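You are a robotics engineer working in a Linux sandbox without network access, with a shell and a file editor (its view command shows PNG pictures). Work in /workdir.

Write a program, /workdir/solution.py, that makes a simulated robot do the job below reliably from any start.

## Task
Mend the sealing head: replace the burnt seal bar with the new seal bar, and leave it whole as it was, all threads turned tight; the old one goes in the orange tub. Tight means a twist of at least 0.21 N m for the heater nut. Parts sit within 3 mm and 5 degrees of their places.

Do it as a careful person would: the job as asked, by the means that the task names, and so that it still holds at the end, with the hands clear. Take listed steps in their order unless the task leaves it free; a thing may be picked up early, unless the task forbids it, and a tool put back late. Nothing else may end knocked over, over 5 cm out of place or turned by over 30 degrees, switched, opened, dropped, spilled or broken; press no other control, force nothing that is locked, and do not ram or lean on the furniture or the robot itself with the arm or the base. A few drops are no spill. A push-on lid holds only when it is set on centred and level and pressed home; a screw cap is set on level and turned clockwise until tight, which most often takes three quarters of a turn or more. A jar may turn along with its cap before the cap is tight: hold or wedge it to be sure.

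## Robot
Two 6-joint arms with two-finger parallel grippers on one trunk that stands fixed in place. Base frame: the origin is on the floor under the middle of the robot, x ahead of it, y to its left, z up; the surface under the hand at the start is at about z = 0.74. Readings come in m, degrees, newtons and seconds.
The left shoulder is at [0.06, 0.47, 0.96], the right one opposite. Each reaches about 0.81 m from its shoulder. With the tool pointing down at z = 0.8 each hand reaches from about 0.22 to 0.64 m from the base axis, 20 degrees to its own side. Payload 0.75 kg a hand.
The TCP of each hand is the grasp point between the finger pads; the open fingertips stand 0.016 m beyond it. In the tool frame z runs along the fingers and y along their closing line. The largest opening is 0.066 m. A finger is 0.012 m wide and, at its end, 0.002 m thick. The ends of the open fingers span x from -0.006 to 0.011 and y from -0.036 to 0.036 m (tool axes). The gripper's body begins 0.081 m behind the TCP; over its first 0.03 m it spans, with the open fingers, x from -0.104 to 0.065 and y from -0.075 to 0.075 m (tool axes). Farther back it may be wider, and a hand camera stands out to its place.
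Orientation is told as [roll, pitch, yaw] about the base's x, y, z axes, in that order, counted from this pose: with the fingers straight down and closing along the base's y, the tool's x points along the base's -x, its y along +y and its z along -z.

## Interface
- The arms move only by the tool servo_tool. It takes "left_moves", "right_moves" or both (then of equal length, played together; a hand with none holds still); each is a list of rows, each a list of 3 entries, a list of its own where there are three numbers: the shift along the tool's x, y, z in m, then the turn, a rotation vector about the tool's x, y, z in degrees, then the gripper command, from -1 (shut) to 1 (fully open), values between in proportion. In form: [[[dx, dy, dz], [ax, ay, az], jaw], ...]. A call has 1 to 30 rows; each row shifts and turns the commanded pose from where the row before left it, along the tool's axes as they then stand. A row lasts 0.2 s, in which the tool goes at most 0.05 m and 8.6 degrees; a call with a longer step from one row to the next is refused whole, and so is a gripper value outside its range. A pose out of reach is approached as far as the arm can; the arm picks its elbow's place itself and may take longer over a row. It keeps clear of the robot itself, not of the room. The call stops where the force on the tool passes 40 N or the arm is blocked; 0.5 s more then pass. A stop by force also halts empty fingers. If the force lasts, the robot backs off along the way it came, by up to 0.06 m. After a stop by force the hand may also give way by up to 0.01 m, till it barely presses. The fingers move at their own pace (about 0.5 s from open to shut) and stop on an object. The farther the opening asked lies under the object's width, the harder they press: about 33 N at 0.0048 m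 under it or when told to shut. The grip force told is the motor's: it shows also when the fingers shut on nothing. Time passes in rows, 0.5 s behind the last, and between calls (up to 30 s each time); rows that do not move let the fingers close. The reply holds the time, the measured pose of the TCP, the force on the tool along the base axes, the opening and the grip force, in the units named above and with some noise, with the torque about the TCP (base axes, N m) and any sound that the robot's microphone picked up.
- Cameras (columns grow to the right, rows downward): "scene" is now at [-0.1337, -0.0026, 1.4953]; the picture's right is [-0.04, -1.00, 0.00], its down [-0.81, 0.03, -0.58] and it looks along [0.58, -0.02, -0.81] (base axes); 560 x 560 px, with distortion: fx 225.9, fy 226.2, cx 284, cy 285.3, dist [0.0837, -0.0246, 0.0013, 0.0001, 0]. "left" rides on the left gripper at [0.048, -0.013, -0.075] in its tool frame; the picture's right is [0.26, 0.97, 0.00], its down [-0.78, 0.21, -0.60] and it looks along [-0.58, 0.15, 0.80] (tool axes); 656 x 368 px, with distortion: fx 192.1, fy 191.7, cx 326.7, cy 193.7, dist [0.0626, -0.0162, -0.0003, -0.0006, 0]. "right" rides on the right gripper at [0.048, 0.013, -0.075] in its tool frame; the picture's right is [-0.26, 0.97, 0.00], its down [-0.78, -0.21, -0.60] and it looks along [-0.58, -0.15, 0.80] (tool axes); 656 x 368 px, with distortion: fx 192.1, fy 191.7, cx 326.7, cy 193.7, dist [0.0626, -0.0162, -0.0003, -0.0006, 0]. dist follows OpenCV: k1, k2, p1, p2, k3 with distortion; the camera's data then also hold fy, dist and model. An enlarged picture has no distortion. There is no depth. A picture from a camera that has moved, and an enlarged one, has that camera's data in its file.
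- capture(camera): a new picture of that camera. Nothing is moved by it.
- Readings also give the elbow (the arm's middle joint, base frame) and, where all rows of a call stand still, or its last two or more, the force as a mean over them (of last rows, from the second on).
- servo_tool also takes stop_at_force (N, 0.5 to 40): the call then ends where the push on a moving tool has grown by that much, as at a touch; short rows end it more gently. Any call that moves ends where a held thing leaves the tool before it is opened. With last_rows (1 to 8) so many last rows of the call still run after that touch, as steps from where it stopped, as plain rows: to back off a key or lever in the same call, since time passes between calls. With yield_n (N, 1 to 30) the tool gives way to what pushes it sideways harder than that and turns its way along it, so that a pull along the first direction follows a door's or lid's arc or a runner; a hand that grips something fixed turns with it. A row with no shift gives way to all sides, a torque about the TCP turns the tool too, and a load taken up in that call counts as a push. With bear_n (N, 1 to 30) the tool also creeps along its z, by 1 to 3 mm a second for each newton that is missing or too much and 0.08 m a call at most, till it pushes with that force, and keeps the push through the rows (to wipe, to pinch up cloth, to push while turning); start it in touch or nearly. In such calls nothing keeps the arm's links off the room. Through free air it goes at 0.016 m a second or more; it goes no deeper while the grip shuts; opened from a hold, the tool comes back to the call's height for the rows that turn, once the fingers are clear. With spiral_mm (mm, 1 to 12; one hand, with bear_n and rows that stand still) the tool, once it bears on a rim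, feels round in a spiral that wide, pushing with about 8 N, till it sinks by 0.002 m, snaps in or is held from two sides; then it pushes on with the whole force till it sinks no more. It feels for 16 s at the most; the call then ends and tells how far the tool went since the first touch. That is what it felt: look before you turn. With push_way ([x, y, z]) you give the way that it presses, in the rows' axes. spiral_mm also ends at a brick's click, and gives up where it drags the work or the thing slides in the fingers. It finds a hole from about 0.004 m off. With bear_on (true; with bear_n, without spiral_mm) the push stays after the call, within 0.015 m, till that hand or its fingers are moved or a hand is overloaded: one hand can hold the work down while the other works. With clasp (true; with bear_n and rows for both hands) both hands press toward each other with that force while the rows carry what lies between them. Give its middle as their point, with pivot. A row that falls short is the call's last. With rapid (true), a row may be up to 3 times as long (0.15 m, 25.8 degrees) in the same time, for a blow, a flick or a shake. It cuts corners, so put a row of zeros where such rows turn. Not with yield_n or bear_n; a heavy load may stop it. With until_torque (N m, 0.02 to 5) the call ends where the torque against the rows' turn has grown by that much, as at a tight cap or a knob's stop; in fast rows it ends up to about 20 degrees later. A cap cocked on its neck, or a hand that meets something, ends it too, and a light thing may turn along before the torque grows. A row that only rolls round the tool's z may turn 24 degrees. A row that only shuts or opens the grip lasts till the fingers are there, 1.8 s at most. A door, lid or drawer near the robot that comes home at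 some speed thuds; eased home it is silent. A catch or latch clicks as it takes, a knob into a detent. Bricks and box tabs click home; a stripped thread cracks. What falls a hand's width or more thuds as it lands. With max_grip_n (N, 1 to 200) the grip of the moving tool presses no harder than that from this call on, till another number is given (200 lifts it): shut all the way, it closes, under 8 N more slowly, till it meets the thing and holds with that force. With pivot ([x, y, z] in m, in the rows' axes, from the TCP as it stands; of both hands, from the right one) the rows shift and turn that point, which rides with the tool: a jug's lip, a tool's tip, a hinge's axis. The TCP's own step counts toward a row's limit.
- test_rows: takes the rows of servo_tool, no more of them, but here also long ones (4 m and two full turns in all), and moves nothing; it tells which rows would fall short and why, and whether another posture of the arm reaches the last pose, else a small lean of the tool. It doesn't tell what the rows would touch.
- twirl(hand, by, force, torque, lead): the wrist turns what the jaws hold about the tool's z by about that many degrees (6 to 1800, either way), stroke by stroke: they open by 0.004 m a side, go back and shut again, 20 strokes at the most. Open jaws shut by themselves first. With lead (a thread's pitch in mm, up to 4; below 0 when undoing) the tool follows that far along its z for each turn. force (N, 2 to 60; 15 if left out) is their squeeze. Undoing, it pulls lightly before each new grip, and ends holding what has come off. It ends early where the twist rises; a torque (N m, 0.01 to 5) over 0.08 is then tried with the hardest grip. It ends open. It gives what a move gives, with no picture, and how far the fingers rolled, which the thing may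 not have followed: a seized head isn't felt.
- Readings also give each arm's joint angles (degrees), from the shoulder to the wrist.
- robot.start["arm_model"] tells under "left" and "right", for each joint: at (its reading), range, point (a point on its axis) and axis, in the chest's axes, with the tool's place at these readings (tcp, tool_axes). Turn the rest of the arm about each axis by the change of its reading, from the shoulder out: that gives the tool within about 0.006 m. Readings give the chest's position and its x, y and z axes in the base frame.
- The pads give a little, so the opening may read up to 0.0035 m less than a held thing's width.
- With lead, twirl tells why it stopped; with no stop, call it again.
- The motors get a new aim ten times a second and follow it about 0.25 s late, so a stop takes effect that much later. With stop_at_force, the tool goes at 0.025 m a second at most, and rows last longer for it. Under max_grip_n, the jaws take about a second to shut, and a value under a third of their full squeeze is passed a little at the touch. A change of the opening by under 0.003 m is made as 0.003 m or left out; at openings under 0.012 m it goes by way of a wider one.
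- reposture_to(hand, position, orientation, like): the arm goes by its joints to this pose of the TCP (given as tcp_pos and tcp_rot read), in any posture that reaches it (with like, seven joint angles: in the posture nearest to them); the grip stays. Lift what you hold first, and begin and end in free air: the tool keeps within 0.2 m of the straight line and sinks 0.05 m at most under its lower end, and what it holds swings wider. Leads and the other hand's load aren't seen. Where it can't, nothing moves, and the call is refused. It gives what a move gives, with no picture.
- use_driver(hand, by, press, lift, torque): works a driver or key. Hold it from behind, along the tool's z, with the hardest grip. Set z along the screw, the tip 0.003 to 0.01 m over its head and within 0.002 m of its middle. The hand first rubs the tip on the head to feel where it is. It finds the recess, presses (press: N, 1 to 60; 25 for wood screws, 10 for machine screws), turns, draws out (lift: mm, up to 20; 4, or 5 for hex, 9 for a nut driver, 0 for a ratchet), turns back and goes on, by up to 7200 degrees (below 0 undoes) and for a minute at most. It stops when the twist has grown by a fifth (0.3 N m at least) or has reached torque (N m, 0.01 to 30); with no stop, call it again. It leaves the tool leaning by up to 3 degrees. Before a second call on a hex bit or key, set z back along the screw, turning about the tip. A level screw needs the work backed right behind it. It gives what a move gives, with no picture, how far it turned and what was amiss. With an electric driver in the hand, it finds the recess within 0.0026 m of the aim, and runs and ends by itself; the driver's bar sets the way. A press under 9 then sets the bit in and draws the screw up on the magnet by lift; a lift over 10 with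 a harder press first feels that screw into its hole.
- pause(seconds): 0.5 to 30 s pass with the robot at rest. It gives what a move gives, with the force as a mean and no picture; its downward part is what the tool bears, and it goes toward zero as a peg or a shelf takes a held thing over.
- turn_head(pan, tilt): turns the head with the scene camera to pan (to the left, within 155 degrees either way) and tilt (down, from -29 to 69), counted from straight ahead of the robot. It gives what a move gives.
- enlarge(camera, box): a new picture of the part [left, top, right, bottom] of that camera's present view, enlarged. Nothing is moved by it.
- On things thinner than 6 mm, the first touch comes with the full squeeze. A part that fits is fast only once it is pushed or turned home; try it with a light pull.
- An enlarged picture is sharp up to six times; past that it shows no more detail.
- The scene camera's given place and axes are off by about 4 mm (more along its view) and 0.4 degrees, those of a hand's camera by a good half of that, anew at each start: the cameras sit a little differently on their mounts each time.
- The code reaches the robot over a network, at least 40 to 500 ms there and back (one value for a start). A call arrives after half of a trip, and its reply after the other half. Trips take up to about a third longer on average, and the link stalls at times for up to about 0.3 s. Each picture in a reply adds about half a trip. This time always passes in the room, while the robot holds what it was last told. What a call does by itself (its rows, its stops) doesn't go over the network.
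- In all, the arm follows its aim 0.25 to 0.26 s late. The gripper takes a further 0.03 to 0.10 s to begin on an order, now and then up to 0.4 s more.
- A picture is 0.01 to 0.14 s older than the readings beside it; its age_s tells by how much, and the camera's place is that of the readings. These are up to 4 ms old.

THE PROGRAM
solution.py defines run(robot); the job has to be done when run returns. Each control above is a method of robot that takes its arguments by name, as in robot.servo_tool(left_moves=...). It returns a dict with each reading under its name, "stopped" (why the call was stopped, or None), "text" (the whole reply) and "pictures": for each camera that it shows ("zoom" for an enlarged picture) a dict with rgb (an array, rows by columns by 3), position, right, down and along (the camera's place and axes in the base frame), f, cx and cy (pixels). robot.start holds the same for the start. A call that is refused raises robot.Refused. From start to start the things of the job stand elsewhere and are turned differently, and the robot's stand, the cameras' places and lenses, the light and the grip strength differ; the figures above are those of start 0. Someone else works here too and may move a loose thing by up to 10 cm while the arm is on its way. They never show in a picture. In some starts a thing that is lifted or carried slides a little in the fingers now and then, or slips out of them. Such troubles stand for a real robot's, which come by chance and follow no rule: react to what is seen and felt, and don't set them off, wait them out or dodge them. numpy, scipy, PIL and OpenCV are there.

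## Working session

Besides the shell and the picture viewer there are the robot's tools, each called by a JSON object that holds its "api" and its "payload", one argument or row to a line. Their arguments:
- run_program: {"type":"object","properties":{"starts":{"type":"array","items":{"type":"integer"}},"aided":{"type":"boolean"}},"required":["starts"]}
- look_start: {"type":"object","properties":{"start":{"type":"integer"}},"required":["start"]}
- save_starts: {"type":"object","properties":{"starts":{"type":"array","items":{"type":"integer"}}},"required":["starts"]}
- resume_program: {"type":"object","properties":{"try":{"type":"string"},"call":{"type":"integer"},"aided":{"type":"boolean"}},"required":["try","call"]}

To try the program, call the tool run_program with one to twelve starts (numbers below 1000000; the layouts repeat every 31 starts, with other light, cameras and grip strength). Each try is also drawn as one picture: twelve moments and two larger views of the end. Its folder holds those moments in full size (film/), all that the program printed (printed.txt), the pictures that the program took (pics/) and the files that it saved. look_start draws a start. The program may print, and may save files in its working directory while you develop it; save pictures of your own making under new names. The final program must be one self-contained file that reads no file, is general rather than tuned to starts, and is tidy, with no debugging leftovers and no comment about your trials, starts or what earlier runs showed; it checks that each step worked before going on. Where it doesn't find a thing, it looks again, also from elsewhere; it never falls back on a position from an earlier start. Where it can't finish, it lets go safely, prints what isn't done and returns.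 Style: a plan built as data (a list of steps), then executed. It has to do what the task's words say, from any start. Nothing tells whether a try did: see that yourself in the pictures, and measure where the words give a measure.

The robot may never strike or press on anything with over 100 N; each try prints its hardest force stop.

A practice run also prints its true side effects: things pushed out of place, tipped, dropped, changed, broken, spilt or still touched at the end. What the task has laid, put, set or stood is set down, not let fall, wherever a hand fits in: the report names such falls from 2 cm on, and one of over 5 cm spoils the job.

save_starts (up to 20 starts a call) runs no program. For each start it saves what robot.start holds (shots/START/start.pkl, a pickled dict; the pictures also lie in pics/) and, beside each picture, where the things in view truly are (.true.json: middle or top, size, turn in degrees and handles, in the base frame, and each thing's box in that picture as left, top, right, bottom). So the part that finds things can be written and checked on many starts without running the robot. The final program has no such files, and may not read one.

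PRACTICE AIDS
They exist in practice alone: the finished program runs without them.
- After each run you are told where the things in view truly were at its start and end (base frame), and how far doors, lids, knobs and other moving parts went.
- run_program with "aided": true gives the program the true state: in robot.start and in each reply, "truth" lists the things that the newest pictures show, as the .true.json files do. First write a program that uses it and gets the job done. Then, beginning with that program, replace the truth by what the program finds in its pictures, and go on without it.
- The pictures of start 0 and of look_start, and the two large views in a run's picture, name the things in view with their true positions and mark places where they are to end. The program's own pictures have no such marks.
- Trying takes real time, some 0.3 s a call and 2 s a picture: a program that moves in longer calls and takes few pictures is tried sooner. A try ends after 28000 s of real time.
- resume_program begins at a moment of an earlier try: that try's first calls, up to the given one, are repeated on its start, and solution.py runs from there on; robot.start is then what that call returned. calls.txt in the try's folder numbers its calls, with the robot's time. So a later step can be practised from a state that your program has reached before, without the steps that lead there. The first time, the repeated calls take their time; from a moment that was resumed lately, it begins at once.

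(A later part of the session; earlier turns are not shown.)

```bash
cd /workdir; cat -n src/h_plan.py; cat dev/hook.py; cat dev/mk.py dev/mkx.py
```

```text
     1	# ---------------------------------------------------------------- steps
     2	
     3	def measure_cameras(job):
     4	    """The fingertips in each hand camera's picture show how that camera sits on its mount."""
     5	    for arm in job.arms.values():
     6	        job.stand_back(arm)
     7	        tips = fingertips(arm.width())
     8	        view = arm.view(apply(arm.pose(), np.vstack([solid.points[:4] for solid in tips])), 45)
     9	        view.screens = []
    10	        T, score = fit(view, arm.pose(), tips, [0.004] * 6, (30, 20, 12, 6, 3, 3))
    11	        if score < 0.4:
    12	            raise Trouble(f"the {arm.side} fingertips do not show")
    13	        arm.mount_shift = inv(T) @ arm.pose() @ arm.mount_shift
    14	
    15	
    16	def clear_workplace(job, bar):
    17	    job.survey()
    18	    job.locate(bar)
    19	    if job.clutter is False:
    20	        job.clutter = (job.chart.ground == 0) & ~job.covered([job.head, job.tub, bar])
    21	    if norm(bar.pose[:2, 3] - WORKPLACE) < 0.16:
    22	        lay_aside(job, fetch(job, bar))
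    23	
    24	
    25	def overreach(job, T):
    26	    """By how much the head at T is too far for easy work.
    27	
    28	    Each nut needs one arm upright over it, and the bar needs both; but the arm by the tub may lean.
    29	    """
    30	    nuts = [T @ pose((x, 0, 0)) for x in (-STUD_X, STUD_X)]
    31	    ways = [job.nearest_arm(nut).distance(nut) for nut in nuts] + [job.arms["left"].distance(T)]
    32	    leaning = job.arms["right"].distance(T)
    33	    return max(0, max(ways) - 0.552) + 0.4 * max(0, leaning - 0.552)
    34	
    35	
    36	def draw_near(job):
    37	    job.survey()
    38	    start, chart = job.head.pose, job.chart
    39	    if overreach(job, start) < 0.015:
    40	        return
    41	    clearance, inland = chart.clearance(job.corners(job.head)), chart.distances(chart.top)
    42	    foot = apply(start, [[x, y, 0] for x in np.linspace(-0.085, 0.085, 9) for y in (-0.048, 0.048)])
    43	
    44	    def cost(T):
    45	        shift = T[:3, 3] - start[:3, 3]
    46	        room = chart.read(clearance, foot + np.linspace(0.2, 1, 9)[:, None, None] * shift).min()
    47	        edge = chart.read(inland, T[None, None, :3, 3]).min()
    48	        return 0.08 * norm(shift) + overreach(job, T) + 3 * max(0, 0.015 - room) + 1.5 * max(0, 0.062 - edge)
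    49	
    50	    goal = min((level(*(WORKPLACE + [dx, dy]), TABLE, yaw_of(start)) for dx in np.arange(-0.06, 0.06, 0.005)
    51	                for dy in np.arange(-0.05, 0.051, 0.005)), key=cost)
    52	    drag_head(job, goal)
    53	    if overreach(job, job.head.pose) > overreach(job, goal) + 0.02:
    54	        raise Trouble("the head is not yet within reach")
    55	
    56	
    57	def fetch(job, part, arm=None):
    58	    """Get a part from wherever it is now into this hand, or else the nearer one; return that arm."""
    59	    job.survey()
    60	    if part.fitted:
    61	        arm = arm or job.nearest_arm(job.seat(part))
    62	        pick_from_head(job, arm, part)
    63	        return arm
    64	    job.locate(part)
    65	    nearest = job.nearest_arm(part.pose)
    66	    arm = arm or nearest
    67	    if arm is not nearest and arm.distance(part.pose) > 0.65:
    68	        pick_from_table(job, nearest, part)
    69	        lay_aside(job, nearest, arm)
    70	        job.survey()
    71	    pick_from_table(job, arm, part)
    72	    return arm
    73	
    74	
    75	def lay_aside(job, arm, partner=None):
    76	    set_down(job, arm, free_spot(job, arm, partner))
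    77	
    78	
    79	def undo(job, nut):
    80	    if not nut.fitted or nut.rise > nut.thread - 0.002:
    81	        return
    82	    arm = reach_for(job, nut)
    83	    spin(job, arm, nut, 2 * np.pi * ((nut.thread - nut.rise) / PITCH + 1.5))
    84	    let_go_of(job, arm, nut)
    85	    if nut.rise < nut.thread - 0.003:
    86	        raise Trouble(f"the {nut.name} is still on its thread")
    87	    nut.rise = nut.thread
    88	
    89	
    90	def take_off(job, part):
    91	    if part.thread:
    92	        undo(job, part)
    93	    if part.fitted or part.before is not None or job.near_head(part.pose[:2, 3]):
    94	        roomy = job.nearest_arm(job.tub.pose)
    95	        choose = part.fitted and not part.thread and roomy.distance(job.head.pose) < 0.572
    96	        lay_aside(job, fetch(job, part, roomy if choose else None))
    97	
    98	
    99	def scrap(job, part):
   100	    job.survey()
   101	    if part.pose is not None and np.all(np.abs((inv(job.tub.pose) @ part.pose)[:2, 3]) < (0.068, 0.048)) \
   102	            and part.pose[2, 3] < TABLE + 0.015:
   103	        return
   104	    arm = fetch(job, part, job.nearest_arm(job.tub.pose))
   105	    carry_over(job, arm, handiest(arm, job.tub.pose))
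   106	    job.look_at(arm, job.tub, WIDE)
   107	    set_down(job, arm, handiest(arm, at_height(job.tub.pose, TABLE + 0.003)))
   108	
   109	
   110	def put_on(job, part):
   111	    arm = fetch(job, part, job.nearest_arm(job.seat(part)) if part.thread else None)
   112	    for _ in range(4):
   113	        if not sits_square(arm):
   114	            lay_aside(job, arm)
   115	            arm = fetch(job, part, arm)
   116	    insert(job, arm)
   117	    sits = job.look_at_seat(arm, part)
   118	    if norm(sits[:3, 3] - [0, 0, part.thread]) > 0.003 or norm(rotvec(sits)) > 4 * DEG:
   119	        raise Trouble(f"the {part.name} sits askew")
   120	    part.to_go = RUN_DOWN
   121	
   122	
   123	def inspect(job, part):
   124	    """From across the head, see that a part sits level and right down in its place."""
   125	    arm = job.nearest_arm(job.head.pose)
   126	    job.make_way_for(arm)
   127	    arm.opening = 0.066
   128	    across = [grip_on(job.head.pose, 0.12, side * np.pi / 2) @ pose((0.02, 0, 0)) for side in (-1, 1)]
   129	    arm.move(at_height(arm.pose(), max(arm.pose()[2, 3], TABLE + 0.12)))
   130	    arm.move(min(across, key=arm.chain.span))
   131	    sits = job.look_at_seat(arm, part)
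   132	    if sits[2, 3] > 0.003 or abs(rotvec(sits)[1]) > 2 * DEG:
   133	        raise Setback(f"the {part.name} does not sit right down")
   134	
   135	
   136	def run_down(job, nut):
   137	    """Screw a nut down to just over the block, which would rock on the bar under a single nut."""
   138	    arm = reach_for(job, nut)
   139	    spin(job, arm, nut, -nut.to_go)
   140	    let_go_of(job, arm, nut)
   141	    if nut.rise > nut.thread - 0.001:
   142	        raise Setback(f"the {nut.name} does not take its thread")
   143	    if nut.rise > 0.004:
   144	        nut.to_go = 2 * np.pi * (nut.rise - 0.002) / PITCH
   145	        raise Trouble(f"the {nut.name} has not come down")
   146	
   147	
   148	def level_block(job, nut):
   149	    """Turn a nut till the block rocks up against the other one, and back till it lies flat again."""
   150	    arm = reach_for(job, nut)
   151	    twist(job, arm, nut, SNUG)
   152	    spin(job, arm, nut, 110 * DEG)
   153	    let_go_of(job, arm, nut)
   154	
   155	
   156	def tighten(job, nut):
   157	    """Turn a nut tight; tell whether it was tight already."""
   158	    arm = reach_for(job, nut)
   159	    angle = twist(job, arm, nut, TIGHT)
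   160	    let_go_of(job, arm, nut)
   161	    return angle < 45 * DEG
   162	
   163	
   164	def try_nuts(job, *nuts):
   165	    if not any(tighten(job, nut) for nut in 2 * nuts):
   166	        raise Trouble("the nuts do not stay tight")
   167	    if max(nut.rise for nut in nuts) > 0.004:
   168	        raise Setback("a nut has jammed on its way down")
   169	
   170	
   171	def push_back(job):
   172	    def astray():
   173	        job.survey()
   174	        return 0 if job.home is None else norm(job.head.pose[:2, 3] - job.home[:2, 3])
   175	
   176	    if astray() > 0.02:
   177	        drag_head(job, job.home)
   178	    if astray() > 0.03:
   179	        raise Trouble("the head is not yet at its place")
   180	
   181	
   182	GET_READY = [
   183	    ("measure the hand cameras", measure_cameras),
   184	    ("clear the workplace", clear_workplace, "new bar"),
   185	    ("draw the head between the arms", draw_near),
   186	]
   187	MEND = [
   188	    ("undo the left nut", undo, "left nut"),
   189	    ("take off the left nut", take_off, "left nut"),
   190	    ("undo the right nut", undo, "right nut"),
   191	    ("take off the right nut", take_off, "right nut"),
   192	    ("lift off the heater block", take_off, "heater block"),
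   193	    ("put the burnt bar in the tub", scrap, "burnt bar"),
   194	    ("lay in the new bar", put_on, "new bar"),
   195	    ("set the heater block back", put_on, "heater block"),
   196	    ("see that the block lies flat", inspect, "heater block"),
   197	    ("set the right nut on its stud", put_on, "right nut"),
   198	    ("run the right nut down", run_down, "right nut"),
   199	    ("set the left nut on its stud", put_on, "left nut"),
   200	    ("run the left nut down", run_down, "left nut"),
   201	    ("level the heater block", level_block, "left nut"),
   202	    ("tighten the right nut", tighten, "right nut"),
   203	    ("tighten the left nut", tighten, "left nut"),
   204	    ("try both nuts once more", try_nuts, "right nut", "left nut"),
   205	    ("see that the block still lies flat", inspect, "heater block"),
   206	    ("push the head back to its place", push_back),
   207	]
   208	PLAN = GET_READY + MEND
   209	
   210	
   211	# ---------------------------------------------------------------- running the plan
   212	
   213	def recover(job):
   214	    """After a trouble: note what has slipped out, set down or let go of all else, and get the hands clear."""
   215	    job.charted = False
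   216	    for arm in job.arms.values():
   217	        if arm.load and arm.width() < 0.012:
   218	            arm.load = None
   219	        if arm.load:
   220	            arm.gauge = arm.width()
   221	            lay_aside(job, arm)
   222	        elif arm.opening == 0:
   223	            arm.relax()
   224	            release(arm)
   225	        job.stand_back(arm)
   226	
   227	
   228	def attempt(job, action, *things):
   229	    """Do a step, trying again after a trouble; tell whether it got done."""
   230	    for count in range(10):
   231	        try:
   232	            if count:
   233	                recover(job)
   234	                job.survey()
   235	            action(job, *things)
   236	            return True
   237	        except (Trouble, job.robot.Refused, ValueError, IndexError, cv2.error) as trouble:
   238	            print(f"  trouble: {trouble}")
   239	    return False
   240	
   241	
   242	def run(robot):
   243	    job, number, setbacks = Job(robot), 0, 0
   244	    while number < len(PLAN) and setbacks < 4:
   245	        words, action, *names = PLAN[number]
   246	        print(words)
   247	        try:
   248	            if not attempt(job, action, *[job.things[name] for name in names]):
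   249	                break
   250	            number += 1
   251	        except Setback as setback:
   252	            print(f"  setback: {setback}")
   253	            number, setbacks = len(GET_READY), setbacks + 1
   254	    attempt(job, recover)
   255	    left = [step[0] for step in PLAN[number:]]
   256	    print("Not done: " + "; ".join(left) if left else "The sealing head is mended.")
"""dev harness: builds the solution from src/, logs calls, replays, draws fits"""
import time,glob,os,sys,pickle,json,numpy as np,cv2
np.set_printoptions(precision=2,suppress=True,linewidth=200)
def build(): return ''.join(open(f).read() for f in sorted(glob.glob('/workdir/src/[a-z]_*.py')))
class Tap:
    def __init__(s,robot,run=None,n=0):
        s.robot=robot;s.Refused=getattr(robot,'Refused',Exception);s.log=[];s.old=[];s.truth={};s.t0=time.time();s.cap=2600;s.views={}
        if run:
            d=sorted(glob.glob(f'/workdir/runs/{run}*'))[0];s.start,L=pickle.load(open(d+'/log.pkl','rb'));s.old=L[:n]
            s.out=sys.stdout
            if robot is not None: sys.stdout=open(os.devnull,'w')
        else: s.start=robot.start
        s.note(s.start)
    def note(s,r):
        seen={}
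        for t in r.get('truth',[]):
            if 'centre' in t: seen.setdefault(t['name'],[]).append(t)
        s.truth.update(seen)
    def live(s): return len(s.log)>=len(s.old)
    def __getattr__(s,name):
        def f(**kw):
            i=len(s.log)
            if i>s.cap or time.time()-s.t0>7000: raise SystemExit('harness limit')
            if i<len(s.old):
                e=s.old[i]
                if i==len(s.old)-1 or e[0]!=name: sys.stdout=s.out
                assert e[0]==name,(i,e[0],name);r=e[2]
                if isinstance(r,str): s.log.append(e);raise s.Refused(r)
            else:
                try: r=getattr(s.robot,name)(**kw)
                except s.Refused as x: s.log.append((name,kw,str(x)));print('REFUSED',name,x);raise
                if r.get('stopped'): print('  felt' if 'spiral_mm' in kw else '  stop',i+1,r['stopped'])
                odd=[k+':'+str(v) for k,v in r.items() if not k.startswith(('left','right','chest','head','stopped','text','time_s','truth','pictures')) and 'times' not in k and 'stops' not in k]
                if odd: print('  felt' if 'spiral_mm' in kw else '  sound',i+1,odd)
            s.log.append((name,kw,r));s.note(r);return r
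        return f
    def save(s): pickle.dump((s.start,s.log),open('log.pkl','wb'));pickle.dump(s.views,open('views.pkl','wb'))
def draw(g,view,T,solids,k=1.5):
    im=cv2.resize(view.rgb,None,fx=k,fy=k,interpolation=cv2.INTER_CUBIC)
    for s,P,uv,n,w in g['outline'](view,g['inv'](view.pose)@T,solids,6.):
        d,st=g['edges'](view.channel(s.channel),uv,n,3)
        for u,a,b in zip(uv,d,st):
            cv2.circle(im,(int((u[0]+.5)*k*16-8),int((u[1]+.5)*k*16-8)),18,(0,0,255) if b>.07 and abs(a)<1.5 else (255,0,255),-1,cv2.LINE_AA,4)
    return im
def watch(g,tap,pics=True):
    old=g['search']
    def search(view,T,solids,*a,**k):
        R,sc=old(view,T,solids,*a,**k);d=g['inv'](T)@R
        print('  fit',len(tap.log),'%.2f'%sc,d[:3,3]*1000,np.degrees(g['rotvec'](d)))
        if pics and tap.live(): cv2.imwrite('v%03d.jpg'%len(tap.log),draw(g,view,R,solids)[...,::-1])
        return R,sc
    g['search']=search
def show(tap,arm,tag='',T=None,g=None):
    r=arm.job.reading;h=arm.side
    e='' if T is None else 'err %s'%(g['gap'](arm.pose(),T)*np.r_[[1000]*3,[57.3]*3])
    print(tag,len(tap.log),'p',arm.pose()[:3,3]*1000,e,'q6',r[h+'_joint angles'][6],'F',r[h+'_contact_force'],'Tz',r[h+'_wrist_torque'][2],'w',r[h+'_grip_width'],r[h+'_grasp_force'])
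def tr(tap,*names):
    print('   true',[(n[:10],t['centre'],t['yaw'],t['tilt']) for n in names for t in tap.truth.get(n,[])])

NAMES={'head':'head carrier','tub':'orange tub','heater block':'heater block','burnt bar':'burnt seal bar','new bar':'new seal bar','left nut':'heater nut','right nut':'heater nut'}
def instrument(g,tap,pics=True):
    """verbose dev prints around the solution's own functions"""
    Job,Arm=g['Job'],g['Arm'];inv=g['inv'];K=np.r_[[1000]*3,[57.3]*3];st={}
    old=g['search']
    def search(view,T,solids,*a,**k):
        R,sc=old(view,T,solids,*a,**k)
        if sc>=st.get('sc',-1) or st.get('view') is not view: st.update(view=view,R=R,sc=sc,solids=solids,T=T)
        return R,sc
    g['search']=search
    def wrap(cls,name,after):
        f=getattr(cls,name)
        def w(self,*a,**k):
            try: return f(self,*a,**k)
            finally: after(self,*a,**k)
        setattr(cls,name,w)
    def fitline(tag):
        d=inv(st['T'])@st['R'];print('  %d %s %.2f'%(len(tap.log),tag,st['sc']),(d[:3,3]*1000).round(1),np.degrees(g['rotvec'](d)).round(1))
        tap.views[len(tap.log)]=dict(tag=tag,cam=st['view'].pose,size=st['view'].size,T=st['T'],R=st['R'],sc=st['sc'],solids=[(s.points,s.channel,s.weight,s.planes is not None) for s in st['solids']],screens=[s.points for s in st['view'].screens])
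        if pics and tap.live(): cv2.imwrite('v%03d.jpg'%len(tap.log),draw(g,st['view'],st['R'],st['solids'],1.2)[...,::-1])
    wrap(Job,'look_at',lambda j,a,t,s:fitline('see '+t.name))
    wrap(Job,'look_at_head',lambda j,a,s,d=None:fitline('see head'))
    wrap(Job,'look_at_seat',lambda j,a,t:(fitline('seat '+t.name+' rise %.1f'%(t.rise*1000)),t.thread and print('      in hand',((inv(a.pose())@st['R'])[:3,3]*1000).round(1))))
    def ld(j,a): fitline('load');print('      held',(a.held[:3,3]*1000).round(1),'tilt %.1f'%(g['tilt_of'](g['pose'](R=g['DOWN'])@a.held)*57.3))
    wrap(Job,'look_at_load',ld)
    ex=Job.examine
    def examine(j,a,t,poses):
        T,sc=ex(j,a,t,poses);st.update(R=T,T=poses[0],sc=sc,solids=t.solids);fitline('examine '+t.name)
        print('      at',(g['apply'](T,[0,0,t.height/2])*1000).round(),'roll %.0f yaw %.0f'%(g['roll_of'](T)*57.3,g['yaw_of'](T)*57.3),'|| true',[([round(1000*c) for c in x['centre']],x['yaw'],x['tilt']) for x in tap.truth.get(NAMES[t.name],[])]);return T,sc
    Job.examine=examine
    wrap(Arm,'feel_in',lambda a:print('  %d feel_in'%len(tap.log),(a.pose()[:3,3]*1000).round(1),'F',a.get('contact_force').round()))
    wrap(Job,'locate',lambda j,t:print('  %d locate'%len(tap.log),t.name,st.get('found'),None if t.pose is None else (t.pose[:3,3]*1000).round()))
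    fd=g['Survey'].find
    def find(s,*a): r=fd(s,*a);st['found']=[(round(float(x[1]),2),(x[0][:2,3]*1000).round().astype(int).tolist()) for x in sorted(r,key=lambda x:-x[1])[:3]];return r
    g['Survey'].find=find
    def mv(tag):
        def f(a,T,*r,**k):
            print('  %d %s %s'%(len(tap.log),a.side[0],tag+('!' if k.get('free') is False else '')),(a.pose()[:3,3]*1000).round(),'e',(g['gap'](a.pose(),T)*K).round(1),'F',a.get('contact_force').round(),'w',a.width())
        return f
    tw=g['twist']
    def twist(job,arm,nut,torque):
        n=len(tap.log)
        try: a=tw(job,arm,nut,torque);print('      twist angle %.0f'%(a*57.3));return a
        finally: print('      felt',' '.join('%d'%round(100*r[arm.side+'_wrist_torque'][2]) for nm,kw,r in tap.log[n:] if nm=='servo_tool' and len(kw[arm.side+'_moves'])==1 and kw[arm.side+'_moves'][0][2]==-1 and kw[arm.side+'_moves'][0][1][2]>0),'| grip',arm.get('grasp_force'),[r['sound'] for nm,kw,r in tap.log[n:] if not isinstance(r,str) and r.get('sound')])
    g['twist']=twist
    wrap(Arm,'wiggle',lambda a,*r,**k:print('  %d wiggle'%len(tap.log),(a.pose()[:3,3]*1000).round(1),'F',a.get('contact_force').round()));wrap(Arm,'anchor',lambda a:print('  %d anchor'%len(tap.log),a.side,a.anchored));wrap(Arm,'move',mv('mv'));wrap(Arm,'settle',mv('st'))
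    wrap(Arm,'roll',lambda a,to,op,*r,**k:op==0 and print('  %d %s roll'%(len(tap.log),a.side[0]),(a.pose()[:3,3]*1000).round(1),'q6 %.0f'%(a.joints()[5]*57.3),'F',a.get('contact_force').round(),'Tz',a.get('wrist_torque')[2],'w',a.width(),a.job.reading.get('sound','')))
ARM=['command','anchored','opening','offsets','lags','mount','mount_shift','sighted','held','gauge'];THING=['rise','fitted','pose','to_go','lean','before']
def snapshot(job):
    import copy
    return copy.deepcopy(dict(arms={k:({n:getattr(a,n) for n in ARM},a.load and a.load.name) for k,a in job.arms.items()},
        things={k:{n:v for n,v in vars(t).items() if n in THING or n in('tight','spot')} for k,t in job.things.items()},
        job={n:v for n,v in vars(job).items() if n not in('robot','arms','lens','things','head','tub','chart','charted')}))
def restore(job,S):
    for k,(d,load) in S['arms'].items(): vars(job.arms[k]).update(d);job.arms[k].load=load and job.things[load]
    for k,d in S['things'].items(): vars(job.things[k]).update(d)
    vars(job).update(S['job'])
    for t in job.things.values():
        if t.lean is None: t.lean=np.eye(4)
def main(g,robot,run=None,step=0,last=99,pics=True):
    tap=Tap(robot);C={};plan=list(g['PLAN'])
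    if run:
        d=sorted(glob.glob(f'/workdir/runs/{run}*'))[0];C={k:v for k,v in pickle.load(open(d+'/ck.pkl','rb')).items() if k<=step}
        tap.start,L=pickle.load(open(d+'/log.pkl','rb'));tap.log=[(a,b,c if isinstance(c,str) else {k:v for k,v in c.items() if k!='pictures'}) for a,b,c in L[:C[step][0]]]
        init=g['Job'].__init__
        def i2(s,r): init(s,r);restore(s,C[step][1])
        g['Job'].__init__=i2
        plan[step]=(plan[step][0],lambda job,*a,f=plan[step][1]:(job.chart or not any(x.load for x in job.arms.values()) and job.survey(),f(job,*a)),*plan[step][2:])
    begun=[]
    def tagged(k,action):
        first=[1]
        def f(job,*a):
            if k<step and not begun: return
            begun.append(1)
            if k>last: raise SystemExit
            if first: first.pop();C[k]=(len(tap.log),snapshot(job));print(' [step %d call %d t %s]'%(k,len(tap.log),job.reading['time_s']))
            try: action(job,*a)
            except (ValueError,IndexError,cv2.error):
                import traceback;print('EXC',traceback.format_exc()[-140:].replace('\n',' '));print(traceback.format_exc());raise
            if k==last: C[k+1]=(len(tap.log),snapshot(job));print(' [step %d call %d]'%(k+1,len(tap.log)))
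        return f
    g['PLAN'][:]=[(w,tagged(k,a),*n) for k,(w,a,*n) in enumerate(plan)]
    instrument(g,tap,pics)
    import io,traceback
    class Tee:
        def __init__(s): s.f=open('trace.txt','w');s.o=sys.stdout;s.buf=''
        def write(s,t):
            s.f.write(t);s.buf+=t
            while '\n' in s.buf:
                l,s.buf=s.buf.split('\n',1)
                if l.startswith(('  trouble','  setback','Not done','The seal','REFUSED','  stop','EXC','  sound','DROP')): s.o.write('%s [%d:%d]\n'%(l[:150],max(C) if C else 0,len(tap.log)))
        def flush(s): s.f.flush()
    sys.stdout=tee=Tee()
    try: g['run0'](tap)
    except SystemExit as x: print('  stop harness',x) if x.args else 0
    except Exception: print('EXC',traceback.format_exc()[-140:].replace('\n',' '));print(traceback.format_exc())
    finally: sys.stdout=tee.o;tee.f.close();tap.save();pickle.dump(C,open('ck.pkl','wb'));print('calls',len(tap.log),'real %.0f'%(time.time()-tap.t0))
import sys,glob,pickle,os,time
sys.path.insert(0,'/workdir/dev')
from hook import build
a=sys.argv[1:]+[None]*3
run=None if a[0] in(None,'-') else a[0];step=int(a[1] or 0);last=int(a[2] or 99)
os.makedirs('/workdir/dev/builds',exist_ok=True);f='/workdir/dev/builds/b%d.py'%time.time();open(f,'w').write(build())
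open('/workdir/solution.py','w').write("""import sys;sys.path.insert(0,'/workdir/dev')
from hook import *
exec(compile(open(%r).read(),%r,'exec'))
run0=run
def run(robot): main(globals(),robot,%r,%d,%d)
"""%(f,f,run,step,last))
if run:
    d=sorted(glob.glob(f'/workdir/runs/{run}*'))[0];print('resume',d.split('/')[-1],'call',pickle.load(open(d+'/ck.pkl','rb'))[step][0])
"""mkx.py RUN STEP LAST extra.py : like mk.py, with extra code run after the build"""
import sys,subprocess
print(subprocess.run(['python3','/workdir/dev/mk.py']+sys.argv[1:4],capture_output=True,text=True).stdout,end='')
s=open('/workdir/solution.py').read()
open('/workdir/solution.py','w').write(s.replace('run0=run\n',open(sys.argv[4]).read()+'\nrun0=run\n'))
```

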